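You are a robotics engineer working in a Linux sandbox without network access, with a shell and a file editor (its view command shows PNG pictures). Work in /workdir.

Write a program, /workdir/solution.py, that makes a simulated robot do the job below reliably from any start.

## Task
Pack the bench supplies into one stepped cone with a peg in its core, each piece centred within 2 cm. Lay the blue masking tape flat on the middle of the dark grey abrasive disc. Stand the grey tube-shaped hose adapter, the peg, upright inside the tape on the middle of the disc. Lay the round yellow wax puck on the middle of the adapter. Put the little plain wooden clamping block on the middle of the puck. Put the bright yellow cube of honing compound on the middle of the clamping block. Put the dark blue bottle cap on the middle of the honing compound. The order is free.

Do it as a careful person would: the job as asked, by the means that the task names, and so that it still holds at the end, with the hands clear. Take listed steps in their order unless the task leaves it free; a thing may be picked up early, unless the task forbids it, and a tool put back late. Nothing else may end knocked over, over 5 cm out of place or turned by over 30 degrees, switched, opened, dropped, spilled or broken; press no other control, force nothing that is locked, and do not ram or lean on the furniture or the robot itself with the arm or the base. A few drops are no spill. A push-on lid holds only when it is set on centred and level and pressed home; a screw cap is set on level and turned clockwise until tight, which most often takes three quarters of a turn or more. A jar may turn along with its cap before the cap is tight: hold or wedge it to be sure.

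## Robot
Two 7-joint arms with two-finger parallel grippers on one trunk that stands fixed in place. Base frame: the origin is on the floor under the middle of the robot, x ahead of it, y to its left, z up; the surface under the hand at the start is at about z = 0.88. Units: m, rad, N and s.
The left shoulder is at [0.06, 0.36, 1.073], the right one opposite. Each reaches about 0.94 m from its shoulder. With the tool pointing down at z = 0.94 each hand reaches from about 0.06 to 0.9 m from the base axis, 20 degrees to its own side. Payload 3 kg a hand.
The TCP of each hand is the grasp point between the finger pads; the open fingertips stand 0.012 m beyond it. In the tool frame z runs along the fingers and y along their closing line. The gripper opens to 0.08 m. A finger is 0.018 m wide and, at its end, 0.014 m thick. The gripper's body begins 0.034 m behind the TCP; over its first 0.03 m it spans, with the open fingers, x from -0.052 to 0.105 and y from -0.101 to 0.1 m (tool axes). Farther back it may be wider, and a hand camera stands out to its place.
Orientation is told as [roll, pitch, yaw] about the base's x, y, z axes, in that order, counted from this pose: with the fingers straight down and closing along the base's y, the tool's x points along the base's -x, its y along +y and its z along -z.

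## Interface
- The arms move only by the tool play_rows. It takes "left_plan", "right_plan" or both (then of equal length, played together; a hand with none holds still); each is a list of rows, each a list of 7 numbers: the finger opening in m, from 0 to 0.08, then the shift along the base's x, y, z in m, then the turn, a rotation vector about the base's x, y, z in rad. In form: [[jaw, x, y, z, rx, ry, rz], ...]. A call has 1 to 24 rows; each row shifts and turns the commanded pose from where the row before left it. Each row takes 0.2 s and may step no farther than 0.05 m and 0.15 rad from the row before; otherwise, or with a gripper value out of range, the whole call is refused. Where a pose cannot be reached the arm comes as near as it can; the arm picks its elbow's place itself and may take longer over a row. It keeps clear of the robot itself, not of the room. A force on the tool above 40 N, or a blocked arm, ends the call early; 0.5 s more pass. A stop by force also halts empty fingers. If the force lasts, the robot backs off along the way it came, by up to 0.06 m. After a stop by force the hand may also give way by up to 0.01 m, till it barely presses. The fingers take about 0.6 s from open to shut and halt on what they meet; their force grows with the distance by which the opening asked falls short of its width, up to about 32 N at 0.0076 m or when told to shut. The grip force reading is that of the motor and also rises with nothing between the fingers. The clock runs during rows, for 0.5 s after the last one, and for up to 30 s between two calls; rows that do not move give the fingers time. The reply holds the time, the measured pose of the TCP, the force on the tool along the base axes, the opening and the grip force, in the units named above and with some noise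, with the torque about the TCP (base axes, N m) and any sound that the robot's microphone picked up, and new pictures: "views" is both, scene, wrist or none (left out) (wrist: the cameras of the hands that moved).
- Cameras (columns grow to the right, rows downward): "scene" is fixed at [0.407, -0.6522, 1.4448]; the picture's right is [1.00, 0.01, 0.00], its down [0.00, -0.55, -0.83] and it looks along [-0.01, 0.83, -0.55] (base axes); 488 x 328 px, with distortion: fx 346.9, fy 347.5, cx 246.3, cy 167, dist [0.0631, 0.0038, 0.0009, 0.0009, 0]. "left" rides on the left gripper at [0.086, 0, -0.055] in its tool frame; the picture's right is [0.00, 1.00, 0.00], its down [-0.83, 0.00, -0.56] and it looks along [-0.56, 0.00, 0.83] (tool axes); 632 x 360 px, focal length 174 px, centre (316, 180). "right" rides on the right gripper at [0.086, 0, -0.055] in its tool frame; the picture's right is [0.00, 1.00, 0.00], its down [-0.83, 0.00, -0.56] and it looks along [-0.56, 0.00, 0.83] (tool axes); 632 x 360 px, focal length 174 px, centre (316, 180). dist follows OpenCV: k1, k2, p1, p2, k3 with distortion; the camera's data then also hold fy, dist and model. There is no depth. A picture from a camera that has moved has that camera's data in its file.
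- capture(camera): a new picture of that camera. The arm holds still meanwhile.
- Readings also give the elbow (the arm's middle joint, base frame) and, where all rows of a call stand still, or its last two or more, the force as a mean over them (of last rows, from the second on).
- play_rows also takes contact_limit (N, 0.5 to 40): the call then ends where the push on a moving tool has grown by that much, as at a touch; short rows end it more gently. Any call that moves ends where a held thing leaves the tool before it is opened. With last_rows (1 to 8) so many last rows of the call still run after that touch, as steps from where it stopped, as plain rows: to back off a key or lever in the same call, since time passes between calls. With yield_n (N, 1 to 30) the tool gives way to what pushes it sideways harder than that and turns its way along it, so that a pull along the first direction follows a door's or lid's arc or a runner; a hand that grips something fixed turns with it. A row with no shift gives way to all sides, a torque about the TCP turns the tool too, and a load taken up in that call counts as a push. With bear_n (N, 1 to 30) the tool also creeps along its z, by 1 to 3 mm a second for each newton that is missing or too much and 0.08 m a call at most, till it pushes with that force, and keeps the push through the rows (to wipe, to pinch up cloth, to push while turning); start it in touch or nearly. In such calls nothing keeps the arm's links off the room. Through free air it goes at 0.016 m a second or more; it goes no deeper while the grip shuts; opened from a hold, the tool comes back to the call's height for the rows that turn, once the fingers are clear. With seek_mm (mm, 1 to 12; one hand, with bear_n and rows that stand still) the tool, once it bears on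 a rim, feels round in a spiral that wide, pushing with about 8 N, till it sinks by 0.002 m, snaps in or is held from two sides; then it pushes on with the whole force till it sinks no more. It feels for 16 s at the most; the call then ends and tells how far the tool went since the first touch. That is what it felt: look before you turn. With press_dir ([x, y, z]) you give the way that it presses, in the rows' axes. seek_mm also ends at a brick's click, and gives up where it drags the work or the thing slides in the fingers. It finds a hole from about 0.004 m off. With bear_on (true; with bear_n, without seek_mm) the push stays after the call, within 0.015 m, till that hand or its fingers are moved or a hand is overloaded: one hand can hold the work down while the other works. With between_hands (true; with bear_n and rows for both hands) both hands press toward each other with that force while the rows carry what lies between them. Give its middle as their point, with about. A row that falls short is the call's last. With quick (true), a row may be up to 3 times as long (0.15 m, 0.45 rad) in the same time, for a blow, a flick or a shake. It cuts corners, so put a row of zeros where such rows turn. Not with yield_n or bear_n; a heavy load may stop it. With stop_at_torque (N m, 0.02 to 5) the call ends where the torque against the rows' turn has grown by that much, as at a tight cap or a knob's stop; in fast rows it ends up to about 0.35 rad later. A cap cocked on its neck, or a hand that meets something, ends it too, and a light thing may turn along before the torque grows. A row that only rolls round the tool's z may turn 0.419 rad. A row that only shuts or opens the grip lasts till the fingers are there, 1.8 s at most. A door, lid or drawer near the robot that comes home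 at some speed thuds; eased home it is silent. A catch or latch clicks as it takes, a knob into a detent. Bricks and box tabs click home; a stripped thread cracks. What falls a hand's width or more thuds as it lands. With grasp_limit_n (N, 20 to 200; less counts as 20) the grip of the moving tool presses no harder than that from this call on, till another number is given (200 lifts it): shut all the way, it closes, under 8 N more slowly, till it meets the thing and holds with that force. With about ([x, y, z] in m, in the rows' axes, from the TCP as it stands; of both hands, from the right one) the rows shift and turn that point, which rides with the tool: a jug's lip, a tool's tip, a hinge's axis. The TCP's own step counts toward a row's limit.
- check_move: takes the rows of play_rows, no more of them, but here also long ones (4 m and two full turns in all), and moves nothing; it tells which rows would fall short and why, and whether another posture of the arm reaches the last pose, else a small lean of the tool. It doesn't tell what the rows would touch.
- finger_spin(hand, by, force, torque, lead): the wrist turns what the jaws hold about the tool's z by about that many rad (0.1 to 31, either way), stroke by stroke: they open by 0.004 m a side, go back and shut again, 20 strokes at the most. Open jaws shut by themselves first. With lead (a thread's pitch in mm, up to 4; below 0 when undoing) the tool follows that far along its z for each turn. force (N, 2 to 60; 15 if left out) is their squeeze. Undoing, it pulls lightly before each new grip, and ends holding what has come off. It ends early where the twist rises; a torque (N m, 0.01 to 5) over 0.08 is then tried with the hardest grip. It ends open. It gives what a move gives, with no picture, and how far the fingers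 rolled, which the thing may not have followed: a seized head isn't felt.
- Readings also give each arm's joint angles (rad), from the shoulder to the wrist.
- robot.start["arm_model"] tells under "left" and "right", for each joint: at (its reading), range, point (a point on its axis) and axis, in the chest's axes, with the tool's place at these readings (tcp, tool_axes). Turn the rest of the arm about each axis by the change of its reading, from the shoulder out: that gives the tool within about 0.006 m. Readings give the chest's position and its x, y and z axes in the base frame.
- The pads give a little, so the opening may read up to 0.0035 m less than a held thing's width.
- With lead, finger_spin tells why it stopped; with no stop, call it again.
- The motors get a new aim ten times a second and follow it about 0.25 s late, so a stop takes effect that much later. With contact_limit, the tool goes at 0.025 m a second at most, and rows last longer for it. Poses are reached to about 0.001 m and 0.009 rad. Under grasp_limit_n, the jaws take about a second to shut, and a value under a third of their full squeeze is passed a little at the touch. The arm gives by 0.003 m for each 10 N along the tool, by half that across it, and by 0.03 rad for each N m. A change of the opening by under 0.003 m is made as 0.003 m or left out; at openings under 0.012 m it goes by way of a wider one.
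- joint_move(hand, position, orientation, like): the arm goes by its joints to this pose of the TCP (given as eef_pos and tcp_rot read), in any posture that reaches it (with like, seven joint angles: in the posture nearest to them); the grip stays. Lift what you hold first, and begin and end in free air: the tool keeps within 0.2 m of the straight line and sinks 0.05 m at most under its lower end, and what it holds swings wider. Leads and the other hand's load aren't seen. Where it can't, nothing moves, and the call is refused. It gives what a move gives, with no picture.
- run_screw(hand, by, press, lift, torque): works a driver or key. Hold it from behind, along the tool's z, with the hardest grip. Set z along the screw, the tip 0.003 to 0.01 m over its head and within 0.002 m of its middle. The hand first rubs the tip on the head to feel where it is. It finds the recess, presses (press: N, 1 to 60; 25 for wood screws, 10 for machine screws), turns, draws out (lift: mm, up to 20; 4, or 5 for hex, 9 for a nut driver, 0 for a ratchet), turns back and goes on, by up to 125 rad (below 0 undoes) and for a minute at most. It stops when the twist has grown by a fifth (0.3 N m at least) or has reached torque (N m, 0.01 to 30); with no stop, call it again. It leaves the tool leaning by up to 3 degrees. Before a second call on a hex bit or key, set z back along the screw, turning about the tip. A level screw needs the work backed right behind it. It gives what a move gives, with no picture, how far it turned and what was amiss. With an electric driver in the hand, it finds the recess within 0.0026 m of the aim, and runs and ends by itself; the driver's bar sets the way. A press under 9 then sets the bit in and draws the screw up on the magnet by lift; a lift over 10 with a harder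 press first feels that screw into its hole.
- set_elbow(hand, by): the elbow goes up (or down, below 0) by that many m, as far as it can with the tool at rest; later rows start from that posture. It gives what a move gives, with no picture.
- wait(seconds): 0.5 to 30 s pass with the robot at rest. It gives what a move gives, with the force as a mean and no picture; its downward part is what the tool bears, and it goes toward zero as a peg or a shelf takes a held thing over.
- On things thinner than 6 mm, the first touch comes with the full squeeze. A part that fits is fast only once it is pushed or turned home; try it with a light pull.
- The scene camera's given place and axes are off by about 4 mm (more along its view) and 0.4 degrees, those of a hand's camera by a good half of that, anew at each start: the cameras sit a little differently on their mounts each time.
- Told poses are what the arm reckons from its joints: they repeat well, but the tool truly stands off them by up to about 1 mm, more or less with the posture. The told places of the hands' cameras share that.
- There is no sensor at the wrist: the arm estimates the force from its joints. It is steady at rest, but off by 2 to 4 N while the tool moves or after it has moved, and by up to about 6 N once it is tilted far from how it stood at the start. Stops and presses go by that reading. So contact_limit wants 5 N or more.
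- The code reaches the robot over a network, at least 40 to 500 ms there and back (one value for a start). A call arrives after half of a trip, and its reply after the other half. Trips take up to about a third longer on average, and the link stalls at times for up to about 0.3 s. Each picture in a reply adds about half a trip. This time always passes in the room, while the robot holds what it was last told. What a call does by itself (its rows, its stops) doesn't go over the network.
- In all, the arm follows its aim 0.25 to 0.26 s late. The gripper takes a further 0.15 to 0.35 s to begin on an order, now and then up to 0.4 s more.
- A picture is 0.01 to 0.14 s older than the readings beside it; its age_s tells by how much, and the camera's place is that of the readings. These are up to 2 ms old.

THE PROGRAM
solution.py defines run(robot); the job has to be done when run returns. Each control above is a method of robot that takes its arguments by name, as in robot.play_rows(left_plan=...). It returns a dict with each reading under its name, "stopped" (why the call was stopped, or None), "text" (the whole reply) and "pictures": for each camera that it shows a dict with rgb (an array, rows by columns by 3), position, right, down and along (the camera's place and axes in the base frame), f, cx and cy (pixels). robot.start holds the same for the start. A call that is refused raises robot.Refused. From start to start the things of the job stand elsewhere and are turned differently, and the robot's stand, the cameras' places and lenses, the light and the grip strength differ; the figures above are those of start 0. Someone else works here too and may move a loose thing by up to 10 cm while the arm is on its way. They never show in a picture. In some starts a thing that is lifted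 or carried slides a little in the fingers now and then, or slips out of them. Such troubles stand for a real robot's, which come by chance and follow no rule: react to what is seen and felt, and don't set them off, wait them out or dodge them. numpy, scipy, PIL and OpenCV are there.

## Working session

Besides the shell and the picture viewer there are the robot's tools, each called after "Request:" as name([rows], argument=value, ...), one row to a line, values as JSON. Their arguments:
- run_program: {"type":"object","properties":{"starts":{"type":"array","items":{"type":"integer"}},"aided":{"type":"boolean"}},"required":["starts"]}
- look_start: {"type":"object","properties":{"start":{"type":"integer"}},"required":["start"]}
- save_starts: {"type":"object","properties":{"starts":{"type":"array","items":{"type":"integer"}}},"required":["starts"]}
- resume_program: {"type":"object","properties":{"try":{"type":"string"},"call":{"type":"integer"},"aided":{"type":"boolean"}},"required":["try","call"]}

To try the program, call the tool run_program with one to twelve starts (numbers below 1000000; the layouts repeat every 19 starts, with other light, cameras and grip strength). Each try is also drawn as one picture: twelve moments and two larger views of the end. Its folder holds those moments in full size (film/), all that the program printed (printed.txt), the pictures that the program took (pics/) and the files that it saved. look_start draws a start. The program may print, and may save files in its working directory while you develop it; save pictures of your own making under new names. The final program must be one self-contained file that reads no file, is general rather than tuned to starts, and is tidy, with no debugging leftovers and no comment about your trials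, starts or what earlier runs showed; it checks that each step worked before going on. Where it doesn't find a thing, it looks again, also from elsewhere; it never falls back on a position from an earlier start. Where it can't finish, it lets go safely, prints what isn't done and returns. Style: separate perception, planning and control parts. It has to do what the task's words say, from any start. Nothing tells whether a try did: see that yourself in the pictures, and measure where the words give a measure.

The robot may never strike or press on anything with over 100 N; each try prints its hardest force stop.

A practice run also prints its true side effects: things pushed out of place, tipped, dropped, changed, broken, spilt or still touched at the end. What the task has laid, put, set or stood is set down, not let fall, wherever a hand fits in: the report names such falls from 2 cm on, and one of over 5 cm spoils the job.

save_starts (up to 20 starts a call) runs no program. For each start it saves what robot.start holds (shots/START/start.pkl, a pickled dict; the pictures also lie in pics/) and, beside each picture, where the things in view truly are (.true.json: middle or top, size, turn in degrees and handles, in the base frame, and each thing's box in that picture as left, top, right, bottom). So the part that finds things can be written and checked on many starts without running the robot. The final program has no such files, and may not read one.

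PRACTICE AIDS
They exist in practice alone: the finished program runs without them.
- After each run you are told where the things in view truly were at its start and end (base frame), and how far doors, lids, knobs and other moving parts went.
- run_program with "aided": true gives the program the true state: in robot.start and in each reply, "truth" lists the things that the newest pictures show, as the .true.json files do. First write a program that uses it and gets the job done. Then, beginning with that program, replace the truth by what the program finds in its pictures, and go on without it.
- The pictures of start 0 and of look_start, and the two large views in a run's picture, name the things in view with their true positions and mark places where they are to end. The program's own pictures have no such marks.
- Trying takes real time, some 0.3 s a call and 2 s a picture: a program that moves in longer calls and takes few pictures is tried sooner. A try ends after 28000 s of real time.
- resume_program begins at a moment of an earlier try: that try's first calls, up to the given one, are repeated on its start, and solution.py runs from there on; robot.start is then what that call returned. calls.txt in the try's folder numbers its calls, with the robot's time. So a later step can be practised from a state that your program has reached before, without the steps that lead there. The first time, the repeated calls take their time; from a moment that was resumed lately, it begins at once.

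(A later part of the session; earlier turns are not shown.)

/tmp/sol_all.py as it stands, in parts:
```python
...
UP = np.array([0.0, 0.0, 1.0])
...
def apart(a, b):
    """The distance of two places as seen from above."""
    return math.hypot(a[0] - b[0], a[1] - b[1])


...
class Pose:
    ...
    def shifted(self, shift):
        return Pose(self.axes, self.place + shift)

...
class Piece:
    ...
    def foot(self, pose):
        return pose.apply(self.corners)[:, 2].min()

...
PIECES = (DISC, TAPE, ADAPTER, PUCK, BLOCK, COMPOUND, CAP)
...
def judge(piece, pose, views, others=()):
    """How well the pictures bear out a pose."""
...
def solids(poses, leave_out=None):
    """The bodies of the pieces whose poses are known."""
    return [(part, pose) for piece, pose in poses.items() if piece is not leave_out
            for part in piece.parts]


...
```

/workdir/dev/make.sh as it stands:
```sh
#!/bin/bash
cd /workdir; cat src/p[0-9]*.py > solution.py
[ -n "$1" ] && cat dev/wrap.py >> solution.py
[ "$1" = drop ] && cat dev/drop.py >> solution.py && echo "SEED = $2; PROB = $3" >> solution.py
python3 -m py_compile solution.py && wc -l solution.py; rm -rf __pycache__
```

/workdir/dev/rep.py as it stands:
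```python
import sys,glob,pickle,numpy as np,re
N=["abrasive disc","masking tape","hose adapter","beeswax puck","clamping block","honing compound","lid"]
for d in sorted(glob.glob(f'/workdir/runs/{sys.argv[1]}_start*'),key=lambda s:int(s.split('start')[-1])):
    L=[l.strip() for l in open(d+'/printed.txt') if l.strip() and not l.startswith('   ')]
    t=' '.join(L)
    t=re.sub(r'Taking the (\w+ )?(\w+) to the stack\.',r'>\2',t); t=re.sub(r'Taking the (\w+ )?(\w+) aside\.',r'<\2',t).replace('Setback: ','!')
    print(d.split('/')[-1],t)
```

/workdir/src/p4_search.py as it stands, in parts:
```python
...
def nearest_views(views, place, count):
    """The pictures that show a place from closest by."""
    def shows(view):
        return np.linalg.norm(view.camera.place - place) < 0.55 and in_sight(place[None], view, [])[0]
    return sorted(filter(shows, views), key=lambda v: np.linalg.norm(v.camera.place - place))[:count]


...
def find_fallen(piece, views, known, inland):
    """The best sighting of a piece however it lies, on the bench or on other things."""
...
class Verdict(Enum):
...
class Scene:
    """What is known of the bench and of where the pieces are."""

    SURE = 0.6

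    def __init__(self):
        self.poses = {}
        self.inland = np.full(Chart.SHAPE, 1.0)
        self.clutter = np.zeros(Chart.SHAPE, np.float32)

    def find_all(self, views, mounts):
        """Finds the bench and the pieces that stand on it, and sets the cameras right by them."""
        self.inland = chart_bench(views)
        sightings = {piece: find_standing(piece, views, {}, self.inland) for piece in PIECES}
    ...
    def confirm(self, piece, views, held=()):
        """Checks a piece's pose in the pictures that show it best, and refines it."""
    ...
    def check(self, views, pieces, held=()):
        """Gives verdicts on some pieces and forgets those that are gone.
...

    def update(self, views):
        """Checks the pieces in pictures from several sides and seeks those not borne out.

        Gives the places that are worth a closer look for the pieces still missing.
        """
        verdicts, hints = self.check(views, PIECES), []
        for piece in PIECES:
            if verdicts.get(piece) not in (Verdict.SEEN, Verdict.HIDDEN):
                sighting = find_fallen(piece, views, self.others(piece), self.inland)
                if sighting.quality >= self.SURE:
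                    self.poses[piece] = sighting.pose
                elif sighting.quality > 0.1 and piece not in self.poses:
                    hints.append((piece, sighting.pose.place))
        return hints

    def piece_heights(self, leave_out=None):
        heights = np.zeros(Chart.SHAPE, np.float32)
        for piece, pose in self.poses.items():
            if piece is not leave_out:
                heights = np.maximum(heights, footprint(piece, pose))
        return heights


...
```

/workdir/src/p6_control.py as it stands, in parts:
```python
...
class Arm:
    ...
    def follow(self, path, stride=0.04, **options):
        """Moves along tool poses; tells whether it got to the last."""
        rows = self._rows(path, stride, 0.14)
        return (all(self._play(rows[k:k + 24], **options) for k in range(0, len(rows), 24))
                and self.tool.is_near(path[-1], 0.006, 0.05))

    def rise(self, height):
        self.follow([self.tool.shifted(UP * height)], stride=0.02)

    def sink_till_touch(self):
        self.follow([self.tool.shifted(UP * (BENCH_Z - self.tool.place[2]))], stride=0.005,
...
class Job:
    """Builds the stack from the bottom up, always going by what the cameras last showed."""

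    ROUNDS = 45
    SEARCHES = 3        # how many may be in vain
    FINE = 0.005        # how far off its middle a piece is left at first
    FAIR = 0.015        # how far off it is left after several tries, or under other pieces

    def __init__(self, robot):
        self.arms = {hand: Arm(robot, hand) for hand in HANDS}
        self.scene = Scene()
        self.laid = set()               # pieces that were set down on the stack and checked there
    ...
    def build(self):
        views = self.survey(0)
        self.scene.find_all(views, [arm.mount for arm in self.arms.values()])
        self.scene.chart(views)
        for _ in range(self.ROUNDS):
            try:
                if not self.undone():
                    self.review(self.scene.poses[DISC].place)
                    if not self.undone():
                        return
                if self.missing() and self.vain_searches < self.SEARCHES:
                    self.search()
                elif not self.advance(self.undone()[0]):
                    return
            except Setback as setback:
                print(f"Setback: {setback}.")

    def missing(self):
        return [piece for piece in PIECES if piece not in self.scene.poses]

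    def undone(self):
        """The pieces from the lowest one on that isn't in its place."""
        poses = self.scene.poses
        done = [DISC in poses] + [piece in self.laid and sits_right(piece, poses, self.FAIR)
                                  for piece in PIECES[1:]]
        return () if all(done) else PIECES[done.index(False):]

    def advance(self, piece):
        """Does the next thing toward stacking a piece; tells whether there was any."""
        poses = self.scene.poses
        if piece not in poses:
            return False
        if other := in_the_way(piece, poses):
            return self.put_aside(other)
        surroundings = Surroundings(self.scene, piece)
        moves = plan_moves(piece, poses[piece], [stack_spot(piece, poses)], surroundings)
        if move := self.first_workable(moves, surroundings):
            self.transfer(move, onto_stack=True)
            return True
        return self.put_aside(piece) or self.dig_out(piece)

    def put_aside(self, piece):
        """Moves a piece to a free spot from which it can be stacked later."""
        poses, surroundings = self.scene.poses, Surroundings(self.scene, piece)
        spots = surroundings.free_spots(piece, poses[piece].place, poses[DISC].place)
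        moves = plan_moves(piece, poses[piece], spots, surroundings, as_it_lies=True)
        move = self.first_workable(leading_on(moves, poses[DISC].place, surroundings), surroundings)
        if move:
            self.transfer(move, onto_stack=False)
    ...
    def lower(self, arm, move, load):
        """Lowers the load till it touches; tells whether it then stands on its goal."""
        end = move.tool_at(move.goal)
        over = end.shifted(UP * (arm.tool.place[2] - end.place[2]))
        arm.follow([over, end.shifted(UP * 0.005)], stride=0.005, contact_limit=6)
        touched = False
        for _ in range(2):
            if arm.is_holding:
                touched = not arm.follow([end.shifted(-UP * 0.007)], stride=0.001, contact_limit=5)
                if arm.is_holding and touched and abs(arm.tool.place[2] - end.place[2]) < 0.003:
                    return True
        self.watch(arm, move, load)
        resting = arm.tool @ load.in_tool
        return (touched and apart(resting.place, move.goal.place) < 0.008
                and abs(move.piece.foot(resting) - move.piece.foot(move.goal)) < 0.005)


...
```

```bash
cd /workdir && for r in 004 006 007 008; do python3 dev/rep.py $r | cut -c1-330; done
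```

```text
004_start3 left t 2.7 want [0.35 0.5  1.2 ] at [0.3493, 0.5001, 1.1996] [-0.005, 0.3, -0.002] F [-0.4, 1.3, -1.6] open 0.08 0.1 survey right t 4.7 want [ 0.42 -0.45  1.17] at [0.4192, -0.4494, 1.1703] [0.002, 0.248, -0.002] F [1.2, -0.3, 0.1] open 0.08 0.0 survey right t 7.8 want [ 0.42 -0.1   1.17] at [0.4207, -0.1005, 1.1699] 
004_start4 left t 3.5 want [0.35 0.5  1.2 ] at [0.3508, 0.4993, 1.2] [0.0, 0.302, -0.004] F [-0.1, 0.3, -0.8] open 0.0801 0.1 survey right t 6.0 want [ 0.42 -0.45  1.17] at [0.4196, -0.4495, 1.1694] [0.005, 0.251, 0.002] F [-0.1, -1.0, 0.1] open 0.0801 0.1 survey right t 10.0 want [ 0.42 -0.1   1.17] at [0.4203, -0.1009, 1.1708]
004_start5 left t 2.8 want [0.35 0.5  1.2 ] at [0.3495, 0.4995, 1.2002] [-0.005, 0.295, -0.002] F [1.6, -1.0, -0.8] open 0.08 0.0 survey right t 4.8 want [ 0.42 -0.45  1.17] at [0.4196, -0.4503, 1.1699] [0.002, 0.251, 0.001] F [0.1, 2.1, 0.3] open 0.08 0.0 survey right t 7.4 want [ 0.42 -0.1   1.17] at [0.4198, -0.0993, 1.1701] 
004_start6 left t 1.8 want [0.35 0.5  1.2 ] at [0.3498, 0.4997, 1.1994] [-0.004, 0.299, 0.0] F [1.7, -0.2, -0.4] open 0.0799 0.1 survey right t 4.4 want [ 0.42 -0.45  1.17] at [0.4187, -0.4494, 1.1701] [0.002, 0.25, -0.001] F [0.9, 2.0, -3.1] open 0.0799 0.1 survey right t 7.8 want [ 0.42 -0.1   1.17] at [0.4204, -0.1009, 1.17] 
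004_start7 left t 1.4 want [0.35 0.5  1.2 ] at [0.3498, 0.4992, 1.2005] [0.002, 0.297, 0.003] F [1.6, 0.7, 0.0] open 0.0801 0.1 survey right t 4.1 want [ 0.42 -0.45  1.17] at [0.4202, -0.4506, 1.1699] [0.0, 0.252, 0.002] F [1.1, -0.6, -0.5] open 0.0801 0.1 survey right t 6.7 want [ 0.42 -0.1   1.17] at [0.4198, -0.0983, 1.17] [-
004_start8 left t 3.1 want [0.35 0.5  1.2 ] at [0.3504, 0.4992, 1.2001] [0.001, 0.299, -0.004] F [0.8, -0.3, -0.2] open 0.08 0.1 survey right t 5.8 want [ 0.42 -0.45  1.17] at [0.4204, -0.4492, 1.1696] [0.0, 0.25, -0.002] F [-0.3, 0.2, -0.9] open 0.08 0.1 survey right t 9.1 want [ 0.42 -0.1   1.17] at [0.4201, -0.1021, 1.1695] [
004_start9 left t 3.2 want [0.35 0.5  1.2 ] at [0.3492, 0.4997, 1.1995] [-0.003, 0.293, 0.002] F [0.1, 0.7, -1.3] open 0.0799 0.0 survey right t 4.8 want [ 0.42 -0.45  1.17] at [0.4196, -0.45, 1.1696] [0.005, 0.246, 0.0] F [-1.0, -0.5, -1.8] open 0.0799 0.1 survey right t 7.9 want [ 0.42 -0.1   1.17] at [0.4193, -0.0998, 1.1706]
004_start10 left t 2.4 want [0.35 0.5  1.2 ] at [0.3489, 0.5003, 1.1997] [-0.01, 0.297, -0.001] F [0.2, 1.1, 0.1] open 0.08 0.1 survey right t 4.6 want [ 0.42 -0.45  1.17] at [0.4202, -0.4501, 1.1695] [0.005, 0.251, 0.003] F [0.1, 2.2, 0.0] open 0.08 0.1 survey right t 7.4 want [ 0.42 -0.1   1.17] at [0.4203, -0.0999, 1.1708] [-
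006_start3 >tape The masking tape has slid in the fingers. >adapter >puck >block >compound The honing compound has slid in the fingers. The honing compound has slid in the fingers. >cap >cap The stack is complete.
006_start4 >tape >adapter The hose adapter has slid in the fingers. The hose adapter has slid in the fingers. >puck >block >compound Searching for the bottle cap. >cap The stack is complete.
006_start6 >tape The masking tape has slid in the fingers. >adapter >puck !the wax puck slipped out of the fingers. >puck !the wax puck slipped out of the fingers. >puck >block !the clamping block slipped out of the fingers. >block >compound >cap The stack is complete.
006_start10 >tape >adapter The hose adapter has slid in the fingers. >puck Looking from where the hand is: the left hand did not reach its place. !the wax puck slipped out of the fingers. >puck Looking from where the hand is: the left hand did not reach its place. !the wax puck slipped out of the fingers. >puck >block >compound 
006_start17 >tape >adapter >puck >block >compound >cap The stack is complete.
006_start18 >tape >adapter >puck >block >compound Searching for the abrasive disc. <compound The honing compound has slid in the fingers. Looking from where the hand is: the left hand did not reach its place. !the honing compound did not get to its goal. Searching for the masking tape. Searching for the abrasive disc. !the left 
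007_start1 >tape >adapter >puck >block >compound >cap The stack is complete.
007_start2 >tape !the masking tape is not where it was. >tape >adapter >puck >block >compound >cap The stack is complete.
007_start5 >tape >adapter >puck >block >compound >cap The stack is complete.
007_start7 >tape >adapter >puck >block >compound >cap The stack is complete.
007_start8 >tape >adapter >puck >block >compound >cap The stack is complete.
007_start18 >tape >adapter >puck !the wax puck is not where it was. >puck >block >compound >cap The stack is complete.
008_start9 >tape >adapter >puck >block >compound >cap The stack is complete.
008_start11 >tape >adapter >puck The wax puck has slid in the fingers. The wax puck has slid in the fingers. >block >compound >cap The stack is complete.
008_start12 >tape >adapter >puck >block >compound >cap The stack is complete.
008_start13 >tape >adapter >puck >block >compound >cap The stack is complete.
008_start14 >tape !the masking tape is not where it was. >tape >adapter >puck >block >compound >cap The stack is complete.
008_start15 >tape >adapter >puck >block >compound >cap The stack is complete.
008_start16 >tape >adapter >puck >block >compound >cap The stack is complete.
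```

```bash
cd /workdir && python3 - <<'E'
s=open('src/p4_search.py').read()
old=s[s.index("    def update(self, views):"):s.index("    def piece_heights")]
new='''    def missing(self):
        return [piece for piece in PIECES if piece not in self.poses]

    def update(self, views):
        """Checks the pieces in pictures from several sides and seeks those not borne out.

        Gives the places that are worth a closer look for the pieces still missing.
        """
        verdicts, hints = self.check(views, PIECES), []
        for piece in self.missing():
            sighting = find_fallen(piece, views, self.poses, self.inland)
            if sighting.quality >= self.FOUND:
                self.poses[piece] = sighting.pose
            elif sighting.quality > 0.1:
                hints.append((piece, sighting.pose.place))
        for piece, verdict in verdicts.items():
            if verdict is Verdict.DOUBTFUL and self.confirm(piece, views) is not Verdict.SEEN:
                self.settle_doubt(piece, views)
        return hints

    def settle_doubt(self, piece, views):
        """Finds a piece anew, or forgets it, unless the pictures half bear its pose out."""
        pose, others = self.poses[piece], self.others(piece)
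        sighting = find_fallen(piece, views, others, self.inland)
        if sighting.quality >= self.CERTAIN or (
                sighting.quality >= self.FOUND and apart(sighting.pose.place, pose.place) < 0.06):
            self.poses[piece] = sighting.pose
        elif judge(piece, pose, nearest_views(views, pose.place, 5), solids(others)).quality < 0.35:
            del self.poses[piece]

'''
s=s.replace(old,new)
s=s.replace('''    SURE = 0.6

    def __init__''','''    SURE = 0.6          # the quality at which a piece is taken to be where it was
    FOUND = 0.7         # at which a missing piece is taken to be found
    CERTAIN = 0.85      # at which it is found far from where its colour still shows

    def __init__''')
open('src/p4_search.py','w').write(s)

s=open('src/p6_control.py').read()
s=s.replace('''    def missing(self):
        return [piece for piece in PIECES if piece not in self.scene.poses]

''','')
s=s.replace("self.missing()","self.scene.missing()")
s=s.replace('''    def rise(self, height):
        self.follow([self.tool.shifted(UP * height)], stride=0.02)

''','')
s=s.replace("ROUNDS = 45","ROUNDS = 36")
s=s.replace("end.shifted(-UP * 0.007)","end.shifted(-UP * 0.012)")
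s=s.replace("abs(move.piece.foot(resting) - move.piece.foot(move.goal)) < 0.005)","abs(move.piece.foot(resting) - move.piece.foot(move.goal)) < 0.012)")
open('src/p6_control.py','w').write(s)
E
dev/make.sh dev
```

```text
1743 solution.py
```

Request:
run_program(starts=[100,101,102,103,104,105,106,107,108,109,110,111])

```text
start 100: the simulator could not run this start; take another

start 101: the program ran to its end; ended at 250 s after 115 calls; force stops 0; side effects: none; picture: runs/010_start101/film.png
truly, at the start (base frame, m): masking tape middle [0.424, 0.288, 0.892], turned 10.0 degrees; abrasive disc middle [0.433, 0.106, 0.884], turned -75.0 degrees; hose adapter middle [0.302, 0.608, 0.925], turned 82.0 degrees; beeswax puck middle [0.367, -0.134, 0.891], turned -3.0 degrees; clamping block middle [0.715, -0.094, 0.893], turned -35.0 degrees; honing compound middle [0.3, -0.353, 0.893], turned 108.0 degrees; lid middle [0.48, -0.183, 0.888], turned -90.0 degrees; carbide insert middle [0.562, -0.02, 0.885], turned -81.0 degrees; walnut panel middle [0.609, -0.143, 0.889], turned -90.0 degrees; carbide insert middle [0.586, -0.02, 0.885], turned -63.0 degrees; insert tray middle [0.574, 0.0, 0.888], turned -90.0 degrees; carbide insert middle [0.562, 0.02, 0.885], turned -90.0 degrees; carbide insert middle [0.586, 0.02, 0.885], turned -72.0 degrees; star wrench middle [0.69, 0.01, 0.889], turned -90.0 degrees; worn carbide insert middle [0.579, 0.22, 0.954], turned -108.0 degrees; sanding block middle [0.584, -0.303, 0.895], turned -5.0 degrees
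truly, at the end (base frame, m): masking tape middle [0.433, 0.105, 0.901], turned 12.0 degrees; abrasive disc middle [0.433, 0.106, 0.884], turned -75.0 degrees; hose adapter middle [0.433, 0.105, 0.934], turned 22.0 degrees; beeswax puck middle [0.433, 0.106, 0.99], turned -3.0 degrees; clamping block middle [0.433, 0.106, 1.014], turned 55.0 degrees; honing compound middle [0.3, -0.353, 0.893], turned 108.0 degrees; lid middle [0.48, -0.183, 0.888], turned -90.0 degrees; beech blank middle [0.374, -0.383, 0.9], turned -85.0 degrees; wax tin lid middle [0.504, -0.403, 0.916], turned -90.0 degrees; wooden mallet middle [0.494, -0.563, 0.91], turned 2.0 degrees; wax tin middle [0.504, -0.403, 0.899], turned -90.0 degrees; waterstone middle [0.574, 0.51, 0.898], turned -90.0 degrees; bench chisel middle [0.659, 0.504, 0.891], turned 180.0 degrees; pine board middle [0.465, 0.89, 0.894], turned -90.0 degrees; low-angle block plane middle [0.634, 0.785, 0.906], turned -86.0 degrees; sanding block middle [0.584, -0.303, 0.895], turned -5.0 degrees

start 102: the program ran to its end; ended at 335 s after 171 calls; force stops 0; side effects: none; picture: runs/010_start102/film.png
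truly, at the start (base frame, m): masking tape middle [0.437, 0.393, 0.892], turned 96.0 degrees; abrasive disc middle [0.46, 0.13, 0.884], turned -92.0 degrees; hose adapter middle [0.49, 0.592, 0.925], turned 88.0 degrees; beeswax puck middle [0.376, -0.059, 0.891], turned -122.0 degrees; clamping block middle [0.48, -0.103, 0.893], turned 66.0 degrees; honing compound middle [0.466, -0.177, 0.893], turned -151.0 degrees; lid middle [0.53, -0.175, 0.888], turned -90.0 degrees; walnut panel middle [0.659, -0.135, 0.889], turned -90.0 degrees; worn carbide insert middle [0.629, 0.27, 0.954], turned -108.0 degrees; carbide insert middle [0.612, 0.03, 0.885], turned -81.0 degrees; carbide insert middle [0.636, 0.03, 0.885], turned -63.0 degrees; helical cutterhead middle [0.629, 0.28, 0.923], turned -90.0 degrees; insert tray middle [0.624, 0.05, 0.888], turned -90.0 degrees; carbide insert middle [0.612, 0.07, 0.885], turned -90.0 degrees; carbide insert middle [0.636, 0.07, 0.885], turned -72.0 degrees; cutterhead cradle middle [0.629, 0.27, 0.903], turned -90.0 degrees
truly, at the end (base frame, m): masking tape middle [0.46, 0.13, 0.901], turned 66.0 degrees; abrasive disc middle [0.46, 0.13, 0.884], turned -92.0 degrees; hose adapter middle [0.461, 0.13, 0.934], turned 27.0 degrees; beeswax puck middle [0.46, 0.131, 0.99], turned -122.0 degrees; clamping block middle [0.459, 0.129, 1.014], turned 66.0 degrees; honing compound middle [0.458, 0.129, 1.04], turned -120.0 degrees; lid middle [0.458, 0.129, 1.061], turned -90.0 degrees; beech blank middle [0.424, -0.375, 0.9], turned -85.0 degrees; wax tin lid middle [0.554, -0.395, 0.916], turned -90.0 degrees; wooden mallet middle [0.544, -0.555, 0.91], turned 2.0 degrees; wax tin middle [0.554, -0.395, 0.899], turned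 -90.0 degrees; waterstone middle [0.624, 0.56, 0.898], turned -90.0 degrees; bench chisel middle [0.709, 0.554, 0.891], turned 180.0 degrees

start 103: the program ran to its end; ended at 329 s after 166 calls; force stops 0; side effects: none; picture: runs/010_start103/film.png
truly, at the start (base frame, m): masking tape middle [0.508, 0.29, 0.892], turned 179.0 degrees; abrasive disc middle [0.382, -0.025, 0.884], turned 93.0 degrees; hose adapter middle [0.462, 0.463, 0.925], turned -141.0 degrees; beeswax puck middle [0.451, -0.159, 0.891], turned 79.0 degrees; clamping block middle [0.624, -0.123, 0.893], turned 0.0 degrees; honing compound middle [0.435, -0.29, 0.893], turned 21.0 degrees; lid middle [0.53, -0.315, 0.888], turned -90.0 degrees; worn carbide insert middle [0.629, 0.22, 0.954], turned -108.0 degrees; helical cutterhead middle [0.629, 0.23, 0.923], turned -90.0 degrees; cutterhead cradle middle [0.629, 0.22, 0.903], turned -90.0 degrees; brass brush middle [0.711, 0.219, 0.889], turned -87.0 degrees; walnut panel middle [0.659, -0.275, 0.889], turned -90.0 degrees; carbide insert middle [0.612, 0.02, 0.885], turned -90.0 degrees; carbide insert middle [0.636, 0.02, 0.885], turned -72.0 degrees; insert tray middle [0.624, 0.0, 0.888], turned -90.0 degrees; sanding block middle [0.634, -0.435, 0.895], turned -5.0 degrees
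truly, at the end (base frame, m): masking tape middle [0.382, -0.024, 0.901], turned 149.0 degrees; abrasive disc middle [0.382, -0.025, 0.884], turned 93.0 degrees; hose adapter middle [0.383, -0.024, 0.934], turned 159.0 degrees; beeswax puck middle [0.382, -0.026, 0.99], turned 48.0 degrees; clamping block middle [0.381, -0.027, 1.014], turned 30.0 degrees; honing compound middle [0.381, -0.026, 1.04], turned -38.0 degrees; lid middle [0.382, -0.027, 1.061], turned -30.0 degrees; beech blank middle [0.424, -0.515, 0.9], turned -85.0 degrees; wax tin lid middle [0.554, -0.535, 0.916], turned -90.0 degrees; wax tin middle [0.554, -0.535, 0.899], turned -90.0 degrees; waterstone middle [0.624, 0.51, 0.898], turned -90.0 degrees; wooden mallet middle [0.544, -0.695, 0.91], turned 2.0 degrees; sanding block middle [0.634, -0.435, 0.895], turned -5.0 degrees; bench chisel middle [0.709, 0.504, 0.891], turned 180.0 degrees

start 104: the program ran to its end; ended at 311 s after 168 calls; force stops 0; side effects: none; picture: runs/010_start104/film.png
truly, at the start (base frame, m): masking tape middle [0.384, 0.119, 0.892], turned -174.0 degrees; abrasive disc middle [0.464, -0.027, 0.884], turned -89.0 degrees; hose adapter middle [0.391, 0.406, 0.925], turned -163.0 degrees; beeswax puck middle [0.42, -0.265, 0.891], turned -96.0 degrees; clamping block middle [0.545, -0.246, 0.893], turned 75.0 degrees; honing compound middle [0.414, -0.38, 0.893], turned -36.0 degrees; lid middle [0.53, -0.313, 0.888], turned -90.0 degrees; worn carbide insert middle [0.629, 0.22, 0.954], turned -108.0 degrees; helical cutterhead middle [0.629, 0.23, 0.923], turned -90.0 degrees; cutterhead cradle middle [0.629, 0.22, 0.903], turned -90.0 degrees; brass brush middle [0.711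, 0.219, 0.889], turned -87.0 degrees; wax tin lid middle [0.554, -0.533, 0.916], turned -90.0 degrees; sanding block middle [0.634, -0.433, 0.895], turned -5.0 degrees; beech blank middle [0.424, -0.513, 0.9], turned -85.0 degrees; wax tin middle [0.554, -0.533, 0.899], turned -90.0 degrees; carbide insert middle [0.612, 0.02, 0.885], turned -90.0 degrees
truly, at the end (base frame, m): masking tape middle [0.464, -0.028, 0.901], turned -174.0 degrees; abrasive disc middle [0.464, -0.027, 0.884], turned -89.0 degrees; hose adapter middle [0.465, -0.028, 0.934], turned 167.0 degrees; beeswax puck middle [0.463, -0.028, 0.99], turned -96.0 degrees; clamping block middle [0.463, -0.028, 1.014], turned 47.0 degrees; honing compound middle [0.463, -0.028, 1.04], turned -38.0 degrees; lid middle [0.463, -0.029, 1.061], turned -30.0 degrees; beech blank middle [0.424, -0.513, 0.9], turned -85.0 degrees; wax tin lid middle [0.554, -0.533, 0.916], turned -90.0 degrees; wax tin middle [0.554, -0.533, 0.899], turned -90.0 degrees; wooden mallet middle [0.544, -0.693, 0.91], turned 2.0 degrees; sanding block middle [0.634, -0.433, 0.895], turned -5.0 degrees

start 105: the program ran to its end; ended at 362 s after 168 calls; force stops 0; side effects: none; picture: runs/010_start105/film.png
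truly, at the start (base frame, m): masking tape middle [0.349, 0.247, 0.892], turned -106.0 degrees; abrasive disc middle [0.39, 0.024, 0.884], turned 32.0 degrees; hose adapter middle [0.413, 0.547, 0.925], turned 164.0 degrees; beeswax puck middle [0.331, -0.144, 0.891], turned 179.0 degrees; clamping block middle [0.616, -0.071, 0.893], turned -19.0 degrees; honing compound middle [0.439, -0.341, 0.893], turned -80.0 degrees; lid middle [0.438, -0.23, 0.888], turned -90.0 degrees; walnut panel middle [0.567, -0.19, 0.889], turned -90.0 degrees; worn carbide insert middle [0.579, 0.27, 0.954], turned -108.0 degrees; insert screw middle [0.579, 0.27, 0.951], turned -90.0 degrees; helical cutterhead middle [0.579, 0.28, 0.923], turned -90.0 degrees; sanding block middle [0.542, -0.35, 0.895], turned -5.0 degrees; carbide insert middle [0.586, 0.03, 0.885], turned -63.0 degrees; carbide insert middle [0.562, 0.03, 0.885], turned -81.0 degrees; brass brush middle [0.661, 0.269, 0.889], turned -87.0 degrees; cutterhead cradle middle [0.579, 0.27, 0.903], turned -90.0 degrees
truly, at the end (base frame, m): masking tape middle [0.389, 0.023, 0.901], turned -105.0 degrees; abrasive disc middle [0.39, 0.024, 0.884], turned 32.0 degrees; hose adapter middle [0.391, 0.023, 0.934], turned 109.0 degrees; beeswax puck middle [0.389, 0.025, 0.99], turned -151.0 degrees; clamping block middle [0.389, 0.024, 1.014], turned -19.0 degrees; honing compound middle [0.39, 0.025, 1.04], turned -50.0 degrees; lid middle [0.389, 0.025, 1.061], turned -30.0 degrees; beech blank middle [0.332, -0.43, 0.9], turned -85.0 degrees; wax tin lid middle [0.462, -0.45, 0.916], turned -90.0 degrees; wax tin middle [0.462, -0.45, 0.899], turned -90.0 degrees; wooden mallet middle [0.452, -0.61, 0.91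], turned 2.0 degrees; waterstone middle [0.574, 0.56, 0.898], turned -90.0 degrees; sanding block middle [0.542, -0.35, 0.895], turned -5.0 degrees; bench chisel middle [0.659, 0.554, 0.891], turned 180.0 degrees; worn carbide insert middle [0.579, 0.27, 0.954], turned -108.0 degrees; helical cutterhead middle [0.579, 0.28, 0.923], turned -90.0 degrees

start 106: the program ran to its end; ended at 394 s after 182 calls; force stops 0; side effects: none; picture: runs/010_start106/film.png
truly, at the start (base frame, m): masking tape middle [0.5, 0.208, 0.892], turned -64.0 degrees; abrasive disc middle [0.413, -0.016, 0.884], turned -12.0 degrees; hose adapter middle [0.495, 0.348, 0.925], turned 157.0 degrees; beeswax puck middle [0.382, -0.185, 0.891], turned -89.0 degrees; clamping block middle [0.43, -0.266, 0.893], turned 82.0 degrees; honing compound middle [0.363, -0.326, 0.893], turned 118.0 degrees; lid middle [0.495, -0.28, 0.888], turned -90.0 degrees; worn carbide insert middle [0.629, 0.22, 0.954], turned -108.0 degrees; insert screw middle [0.629, 0.22, 0.951], turned -90.0 degrees; helical cutterhead middle [0.629, 0.23, 0.923], turned -90.0 degrees; brass brush middle [0.711, 0.219, 0.889], turned -87.0 degrees; cutterhead cradle middle [0.629, 0.22, 0.903], turned -90.0 degrees; bench dog middle [0.792, 0.109, 0.891], turned 5.0 degrees; star wrench middle [0.74, 0.01, 0.889], turned -90.0 degrees; carbide insert middle [0.636, 0.02, 0.885], turned -72.0 degrees; carbide insert middle [0.612, 0.02, 0.885], turned -90.0 degrees
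truly, at the end (base frame, m): masking tape middle [0.412, -0.015, 0.901], turned -64.0 degrees; abrasive disc middle [0.413, -0.016, 0.884], turned -12.0 degrees; hose adapter middle [0.413, -0.016, 0.934], turned 127.0 degrees; beeswax puck middle [0.412, -0.015, 0.99], turned -89.0 degrees; clamping block middle [0.412, -0.016, 1.014], turned 112.0 degrees; honing compound middle [0.413, -0.016, 1.04], turned -152.0 degrees; lid middle [0.412, -0.016, 1.061], turned -60.0 degrees; beech blank middle [0.39, -0.48, 0.9], turned -85.0 degrees; wax tin lid middle [0.52, -0.5, 0.916], turned -90.0 degrees; wax tin middle [0.52, -0.5, 0.899], turned -90.0 degrees; wooden mallet middle [0.51, -0.66, 0.91], turned 2.0 degrees; waterstone middle [0.624, 0.51, 0.898], turned -90.0 degrees; sanding block middle [0.6, -0.4, 0.895], turned -5.0 degrees; pine board middle [0.514, 0.89, 0.894], turned -90.0 degrees; bench chisel middle [0.709, 0.504, 0.891], turned 180.0 degrees

start 107: the program did not end by itself; ended at 139 s after 82 calls; force stops 0; side effects: wax puck is still touched; picture: runs/010_start107/film.png
truly, at the start (base frame, m): masking tape middle [0.393, 0.199, 0.892], turned 83.0 degrees; abrasive disc middle [0.486, 0.036, 0.884], turned -19.0 degrees; hose adapter middle [0.529, 0.513, 0.925], turned 178.0 degrees; beeswax puck middle [0.445, -0.144, 0.891], turned -46.0 degrees; clamping block middle [0.545, -0.168, 0.893], turned 140.0 degrees; honing compound middle [0.369, -0.335, 0.893], turned 157.0 degrees; lid middle [0.53, -0.239, 0.888], turned -90.0 degrees; worn carbide insert middle [0.629, 0.17, 0.954], turned -108.0 degrees; walnut panel middle [0.659, -0.199, 0.889], turned -90.0 degrees; carbide insert middle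 [0.612, -0.07, 0.885], turned -81.0 degrees; helical cutterhead middle [0.629, 0.18, 0.923], turned -90.0 degrees; carbide insert middle [0.636, -0.07, 0.885], turned -63.0 degrees; sanding block middle [0.634, -0.359, 0.895], turned -5.0 degrees; insert tray middle [0.624, -0.05, 0.888], turned -90.0 degrees; carbide insert middle [0.612, -0.03, 0.885], turned -90.0 degrees; carbide insert middle [0.636, -0.03, 0.885], turned -72.0 degrees
truly, at the end (base frame, m): masking tape middle [0.485, 0.034, 0.901], turned 82.0 degrees; abrasive disc middle [0.486, 0.036, 0.884], turned -19.0 degrees; hose adapter middle [0.487, 0.035, 0.934], turned 117.0 degrees; beeswax puck middle [0.445, -0.144, 0.891], turned -46.0 degrees; clamping block middle [0.545, -0.168, 0.893], turned 140.0 degrees; honing compound middle [0.369, -0.335, 0.893], turned 157.0 degrees; lid middle [0.53, -0.239, 0.888], turned -90.0 degrees; carbide insert middle [0.612, -0.07, 0.885], turned -81.0 degrees; carbide insert middle [0.612, -0.03, 0.885], turned -90.0 degrees; insert tray middle [0.624, -0.05, 0.888], turned -90.0 degrees; carbide insert middle [0.636, -0.07, 0.885], turned -63.0 degrees; walnut panel middle [0.659, -0.199, 0.889], turned -90.0 degrees; carbide insert middle [0.636, -0.03, 0.885], turned -72.0 degrees; beech blank middle [0.424, -0.439, 0.9], turned -85.0 degrees; star wrench middle [0.739, -0.04, 0.889], turned -90.0 degrees; sanding block middle [0.634, -0.359, 0.895], turned -5.0 degrees
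take l n12 [0.5287, 0.5118, 0.9484] [-0.005, -0.002, 0.311] F [-1.2, -1.5, -0.9] o 0.0801  
   #60 t108.9 set_jaw<take<transfer l n1 [0.5287, 0.5119, 0.9484] [-0.005, -0.002, 0.312] F [-1.5, -1.1, -1.0] o 0.0657  
      confirm hose adapter SEEN [0.5275 0.511  0.925 ] q0.94
   #62 t112.5 follow<carry<deliver l n13 [0.508, 0.2822, 0.96] [-0.004, -0.002, -0.188] F [0.1, 0.2, -1.6] o 0.0657  
   #64 t114.6 follow<carry<deliver l n6 [0.4998, 0.1866, 0.9604] [-0.007, 0.002, -0.401] F [-0.9, -0.2, -1.1] o 0.0657  
The hose adapter has slid in the fingers.
   #66 t117.5 follow<carry<deliver l n10 [0.4854, 0.0347, 1.0059] [-0.003, 0.005, -0.731] F [-0.5, -0.3, -1.4] o 0.0657  
The hose adapter has slid in the fingers.
      confirm masking tape SEEN [0.4846 0.0337 0.9011] q1.00
      confirm abrasive disc SEEN [0.4845 0.0361 0.8843] q0.99
   #68 t120.3 follow<lower<deliver l n10 [0.4854, 0.0352, 0.9628] [-0.002, -0.009, -0.74] F [-0.8, -1.0, -1.9] o 0.0657  
   #69 t122.3 follow<lower<deliver l n18 [0.4855, 0.0351, 0.9577] [-0.004, -0.007, -0.74] F [0.7, -1.4, 0.0] o 0.0657 stopped in row 7 (left hand): the force on the tool changed by as much 
   #70 t123.5 set_jaw<withdraw<deliver l n1 [0.4855, 0.0351, 0.9577] [-0.004, -0.007, -0.74] F [0.4, -1.0, -0.2] o 0.0759  
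   #71 t125.7 follow<withdraw<deliver l n8 [0.4855, 0.0361, 1.0389] [-0.004, -0.009, -0.74] F [-0.6, 0.5, -0.7] o 0.0759  
   #72 t126.7 set_jaw<withdraw<deliver l n1 [0.4854, 0.0361, 1.039] [-0.004, -0.009, -0.74] F [-0.8, 0.3, -0.5] o 0.0798  
      confirm hose adapter SEEN [0.4848 0.0351 0.9336] q0.84
      confirm masking tape SEEN [0.4846 0.0336 0.9011] q1.00
      confirm abrasive disc SEEN [0.4844 0.036  0.8843] q1.00
   #74 check every row is in reach
Taking the wax puck to the stack.
   #75 t129.4 follow<travel<take l n7 [0.4442, -0.1454, 1.0266] [0.001, 0.004, -0.768] F [-1.4, 0.3, -1.5] o 0.0798  
   #76 t130.2 set_jaw<take<transfer l n1 [0.4441, -0.1451, 1.0267] [0.0, 0.002, -0.77] F [-1.2, -0.3, -2.1] o 0.0798  
      confirm wax puck SEEN [ 0.4446 -0.1451  0.891 ] q1.00
   #78 t132.1 follow<reach_round<take l n6 [0.4453, -0.1452, 0.9324] [0.0, 0.001, -0.779] F [-1.7, 0.5, -0.3] o 0.0798  
      confirm wax puck SEEN [ 0.4444 -0.1446  0.891 ] q1.00
   #80 t134.7 follow<reach_round<take l n9 [0.4445, -0.1445, 0.8937] [0.0, 0.002, -0.769] F [-0.9, -0.9, -1.1] o 0.0798  
   #81 t136.4 set_jaw<take<transfer l n1 [0.4444, -0.1446, 0.8928] [0.002, 0.002, -0.769] F [-1.1, -0.9, -1.7] o 0.0714

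start 108: the program ran to its end; ended at 323 s after 164 calls; force stops 0; side effects: none; picture: runs/010_start108/film.png
truly, at the start (base frame, m): masking tape middle [0.563, 0.127, 0.892], turned 96.0 degrees; abrasive disc middle [0.456, -0.05, 0.884], turned 37.0 degrees; hose adapter middle [0.571, 0.519, 0.925], turned 100.0 degrees; beeswax puck middle [0.498, -0.231, 0.891], turned 56.0 degrees; clamping block middle [0.678, -0.131, 0.893], turned 136.0 degrees; honing compound middle [0.43, -0.405, 0.893], turned -131.0 degrees; lid middle [0.58, -0.312, 0.888], turned -90.0 degrees; worn carbide insert middle [0.679, 0.22, 0.954], turned -108.0 degrees; walnut panel middle [0.709, -0.272, 0.889], turned -90.0 degrees; beech blank middle [0.474, -0.512, 0.9], turned -85.0 degrees; sanding block middle [0.684, -0.432, 0.895], turned -5.0 degrees; helical cutterhead middle [0.679, 0.23, 0.923], turned -90.0 degrees; wax tin lid middle [0.604, -0.532, 0.916], turned -90.0 degrees; wax tin middle [0.604, -0.532, 0.899], turned -90.0 degrees; carbide insert middle [0.662, 0.02, 0.885], turned -90.0 degrees; cutterhead cradle middle [0.679, 0.22, 0.903], turned -90.0 degrees
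truly, at the end (base frame, m): masking tape middle [0.455, -0.05, 0.901], turned 98.0 degrees; abrasive disc middle [0.456, -0.05, 0.884], turned 37.0 degrees; hose adapter middle [0.456, -0.051, 0.934], turned 40.0 degrees; beeswax puck middle [0.455, -0.05, 0.99], turned 56.0 degrees; clamping block middle [0.455, -0.05, 1.014], turned 136.0 degrees; honing compound middle [0.454, -0.049, 1.04], turned -71.0 degrees; lid middle [0.456, -0.049, 1.061], turned -60.0 degrees; beech blank middle [0.474, -0.512, 0.9], turned -85.0 degrees; wax tin lid middle [0.604, -0.532, 0.916], turned -90.0 degrees; wax tin middle [0.604, -0.532, 0.899], turned -90.0 degrees; waterstone middle [0.674, 0.51, 0.898], turned -90.0 degrees; wooden mallet middle [0.594, -0.692, 0.91], turned 2.0 degrees; sanding block middle [0.684, -0.432, 0.895], turned -5.0 degrees

start 109: the simulator could not run this start; take another

start 110: the simulator could not run this start; take another

start 111: the program ran to its end; ended at 385 s after 185 calls; force stops 0; side effects: none; picture: runs/010_start111/film.png
truly, at the start (base frame, m): masking tape middle [0.512, 0.126, 0.892], turned 112.0 degrees; abrasive disc middle [0.465, -0.087, 0.884], turned 171.0 degrees; hose adapter middle [0.462, 0.418, 0.925], turned -87.0 degrees; beeswax puck middle [0.581, -0.236, 0.891], turned -12.0 degrees; clamping block middle [0.623, -0.396, 0.893], turned -132.0 degrees; honing compound middle [0.473, -0.312, 0.893], turned -51.0 degrees; lid middle [0.63, -0.33, 0.888], turned -90.0 degrees; worn carbide insert middle [0.679, 0.17, 0.954], turned -108.0 degrees; helical cutterhead middle [0.679, 0.18, 0.923], turned -90.0 degrees; cutterhead cradle middle [0.679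, 0.17, 0.903], turned -90.0 degrees; beech blank middle [0.524, -0.53, 0.9], turned -85.0 degrees; brass brush middle [0.761, 0.169, 0.889], turned -87.0 degrees; walnut panel middle [0.759, -0.29, 0.889], turned -90.0 degrees; wax tin lid middle [0.654, -0.55, 0.916], turned -90.0 degrees; sanding block middle [0.734, -0.45, 0.895], turned -5.0 degrees; carbide insert middle [0.662, -0.03, 0.885], turned -90.0 degrees
truly, at the end (base frame, m): masking tape middle [0.464, -0.086, 0.901], turned 112.0 degrees; abrasive disc middle [0.465, -0.087, 0.884], turned 171.0 degrees; hose adapter middle [0.465, -0.087, 0.934], turned -116.0 degrees; beeswax puck middle [0.464, -0.087, 0.99], turned -14.0 degrees; clamping block middle [0.464, -0.087, 1.014], turned -71.0 degrees; honing compound middle [0.465, -0.09, 1.04], turned 12.0 degrees; lid middle [0.464, -0.088, 1.061], turned -62.0 degrees; beech blank middle [0.524, -0.53, 0.9], turned -85.0 degrees; wax tin lid middle [0.654, -0.55, 0.916], turned -90.0 degrees; wax tin middle [0.654, -0.55, 0.899], turned -90.0 degrees; pine board middle [0.565, 0.84, 0.894], turned -90.0 degrees; waterstone middle [0.674, 0.46, 0.898], turned -90.0 degrees
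```

```bash
cd /workdir; python3 dev/rep.py 010 | cut -c1-400; ls -la runs/010_start107 runs/010_start100 2>&1 | head -30; tail -3 runs/010_start107/calls.txt | cut -c1-200; grep -v '^$' runs/010_start101/printed.txt | tail -22 | cut -c1-170; dmesg 2>/dev/null | tail -5; ps aux --sort=-rss | head -5 | cut -c1-200
```

```text
010_start100 
010_start101 >tape >adapter >puck >block Not done: honing compound, bottle cap.
010_start102 >tape >adapter The hose adapter has slid in the fingers. >puck >block >compound >cap The stack is complete.
010_start103 >tape >adapter >puck >block >compound >cap The stack is complete.
010_start104 >tape >adapter >puck >block >compound >cap The stack is complete.
010_start105 >tape >adapter The hose adapter has slid in the fingers. >puck >block >compound >cap The stack is complete.
010_start106 >tape >adapter !the hose adapter is not where it was. >adapter >puck >block >compound >cap The stack is complete.
010_start107 >tape >adapter The hose adapter has slid in the fingers. The hose adapter has slid in the fingers. >puck
010_start108 >tape >adapter >puck >block >compound >cap The stack is complete.
010_start109 
010_start110 
010_start111 >tape >adapter The hose adapter has slid in the fingers. >puck The wax puck has slid in the fingers. >block >compound !the honing compound slipped out of the fingers. >compound >cap The stack is complete.
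runs/010_start100:
total 96
drwxr-xr-x  4 agent agent  4096 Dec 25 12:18 .
drwxr-xr-x 51 agent agent  4096 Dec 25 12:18 ..
drwxr-xr-x  2 agent agent  4096 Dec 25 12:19 .link
drwxr-xr-x  2 agent agent  4096 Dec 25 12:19 pics
-rw-r--r--  1 agent agent  2568 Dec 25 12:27 printed.txt
-rw-r--r--  1 agent agent 77726 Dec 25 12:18 solution.py

runs/010_start107:
total 1776
drwxr-xr-x  4 agent agent    4096 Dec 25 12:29 .
drwxr-xr-x 51 agent agent    4096 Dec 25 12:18 ..
-rw-r--r--  1 agent agent    1596 Jan  1  1970 calls.txt
drwxr-xr-x  2 agent agent    4096 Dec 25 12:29 film
-rw-r--r--  1 agent agent 1704351 Jan  1  1970 film.png
drwxr-xr-x  2 agent agent    4096 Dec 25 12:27 pics
-rw-r--r--  1 agent agent    7576 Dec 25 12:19 printed.txt
-rw-r--r--  1 agent agent   77726 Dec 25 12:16 solution.py
80 134.7 s play_rows
81 136.4 s play_rows
82 138.8 s capture
   #98 t217.5 follow<reach_round<take r n6 [0.7157, -0.0936, 0.9359] [0.0, -0.002, -0.599] F [0.7, -0.2, 0.3] o 0.0585  
      confirm clamping block SEEN [ 0.7155 -0.0937  0.893 ] q0.97
   #100 t220.8 follow<reach_round<take r n10 [0.7154, -0.094, 0.8934] [-0.002, 0.007, -0.607] F [-0.3, -1.1, 0.1] o 0.0585  
   #101 t223.6 set_jaw<take<transfer r n1 [0.7154, -0.0941, 0.8937] [-0.002, 0.007, -0.607] F [-0.2, -1.2, 0.0] o 0.0396  
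      confirm clamping block SEEN [ 0.7161 -0.0935  0.893 ] q0.94
   #103 t227.2 follow<carry<deliver r n10 [0.6109, 0.0175, 0.9424] [0.0, 0.002, 0.085] F [1.2, -1.9, -0.2] o 0.0396  
   #105 t230.0 follow<carry<deliver r n6 [0.5395, 0.0524, 0.9876] [-0.003, 0.002, 0.44] F [-0.1, -1.2, -0.2] o 0.0396  
   #107 t233.4 follow<carry<deliver r n9 [0.4322, 0.1067, 1.0342] [-0.004, 0.007, 0.97] F [-0.6, -1.0, 0.7] o 0.0396  
      confirm wax puck SEEN [0.432  0.1063 0.9896] q1.00
      confirm masking tape SEEN [0.4319 0.105  0.9011] q0.99
      confirm abrasive disc SEEN [0.4318 0.1047 0.8843] q1.00
   #109 t236.2 follow<lower<deliver r n4 [0.4331, 0.1053, 1.0194] [-0.004, 0.007, 0.97] F [0.7, -1.0, -0.1] o 0.0396  
   #110 t238.8 follow<lower<deliver r n18 [0.433, 0.1053, 1.0148] [-0.004, 0.007, 0.97] F [0.2, -1.2, 0.4] o 0.0396 stopped in row 9 (right hand): the force on the tool c
   #111 t240.4 set_jaw<withdraw<deliver r n1 [0.433, 0.1053, 1.0149] [-0.004, 0.007, 0.97] F [0.5, -1.2, -0.2] o 0.0496  
   #112 t242.6 follow<withdraw<deliver r n7 [0.4323, 0.1054, 1.0867] [-0.004, 0.007, 0.97] F [0.4, -1.5, 0.1] o 0.0496  
   #113 t244.0 set_jaw<withdraw<deliver r n1 [0.4324, 0.1055, 1.0866] [0.005, 0.009, 0.97] F [0.2, -1.2, -0.2] o 0.0585  
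      confirm clamping block SEEN [0.4327 0.1059 1.0136] q0.81
      confirm wax puck SEEN [0.4322 0.1064 0.9896] q0.99
      confirm masking tape SEEN [0.432  0.1049 0.9011] q0.99
      confirm abrasive disc SEEN [0.432  0.1047 0.8843] q0.98
   #115 t250.1 follow<travel<rest r n21 [0.3203, -0.5709, 1.1006] [-0.003, -0.002, -0.003] F [1.2, -0.4, -0.1] o 0.0585  
Not done: honing compound, bottle cap.
USER       PID %CPU %MEM    VSZ   RSS TTY      STAT START   TIME COMMAND
root         1  0.4  0.3  65908 13520 ?        S<Ll 08:26   1:07 /process_api --firecracker-init --addr 0.0.0.0:2024 --max-ws-buffer-size 32768 --block-local-connections --log-vsock-port 5002 --contro
agent    18627  0.0  0.1   7112  4196 ?        R    12:38   0:00 ps aux --sort=-rss
agent    18611  0.0  0.0   6216  3460 ?        S    12:38   0:00 bash /dev/fd/3
```

```bash
cd /workdir && for s in 100 109 110; do echo == $s; grep -v '^$' runs/010_start$s/printed.txt | tail -4 | cut -c1-200; ls -la --time-style=full-iso runs/010_start$s | awk '{print $6,$7,$9}'; ls runs/010_start$s/pics | wc -l; done; ls -la --time-style=full-iso runs/010_start*/printed.txt | awk '{print $7,$9}'; ls -la --time-style=full-iso runs/010_start107/pics | tail -3
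```

```text
== 100
      confirm wax puck SEEN [ 0.7064 -0.1646  0.891 ] 
      confirm clamping block SEEN [ 0.4138 -0.3102  0.893 ] 
      confirm honing compound SEEN [ 0.5552 -0.2822  0.893 ] 
      confirm bottle cap SEEN [ 0.5792 -0.3364  0.888 ] 
  
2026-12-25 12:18:23.936766837 .
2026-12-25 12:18:23.584766853 ..
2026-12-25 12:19:38.700763479 .link
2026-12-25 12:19:38.520763487 pics
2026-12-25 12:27:25.012742538 printed.txt
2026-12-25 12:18:23.592002348 solution.py
38
== 109
      confirm wax puck SEEN [ 0.4817 -0.188   0.891 ] 
      confirm clamping block SEEN [ 0.5057 -0.3069  0.893 ] 
      confirm honing compound SEEN [ 0.3746 -0.1277  0.893 ] 
      confirm bottle cap SEEN [ 0.5837 -0.2788  0.888 ] 
  
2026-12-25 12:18:18.244767093 .
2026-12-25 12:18:23.584766853 ..
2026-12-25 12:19:34.772763656 .link
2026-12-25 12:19:34.770023293 pics
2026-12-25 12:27:25.188742530 printed.txt
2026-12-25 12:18:17.905092347 solution.py
38
== 110
      confirm wax puck SEEN [ 0.4522 -0.1368  0.891 ] 
      confirm clamping block SEEN [ 0.5971 -0.0718  0.893 ] 
      confirm honing compound SEEN [ 0.4971 -0.2476  0.893 ] 
      confirm bottle cap SEEN [ 0.5804 -0.2335  0.888 ] 
  
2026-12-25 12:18:23.680766848 .
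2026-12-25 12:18:23.584766853 ..
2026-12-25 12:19:34.524911748 .link
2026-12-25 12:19:34.524552135 pics
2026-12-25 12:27:25.360742522 printed.txt
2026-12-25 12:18:23.307520490 solution.py
38
12:27:25.012742538 runs/010_start100/printed.txt
12:32:32.640728723 runs/010_start101/printed.txt
12:35:53.064719722 runs/010_start102/printed.txt
12:34:45.384722761 runs/010_start103/printed.txt
12:36:24.712718301 runs/010_start104/printed.txt
12:36:15.160718729 runs/010_start105/printed.txt
12:37:34.664715159 runs/010_start106/printed.txt
12:19:43.308763272 runs/010_start107/printed.txt
12:34:38.464723072 runs/010_start108/printed.txt
12:27:25.188742530 runs/010_start109/printed.txt
12:27:25.360742522 runs/010_start110/printed.txt
12:36:45.188717381 runs/010_start111/printed.txt
-rw-r--r-- 1 agent agent 283786 1970-01-01 00:00:00.000000000 +0000 097_left.png
-rw-r--r-- 1 agent agent    199 1970-01-01 00:00:00.000000000 +0000 101_left.json
-rw-r--r-- 1 agent agent 272266 1970-01-01 00:00:00.000000000 +0000 101_left.png
```

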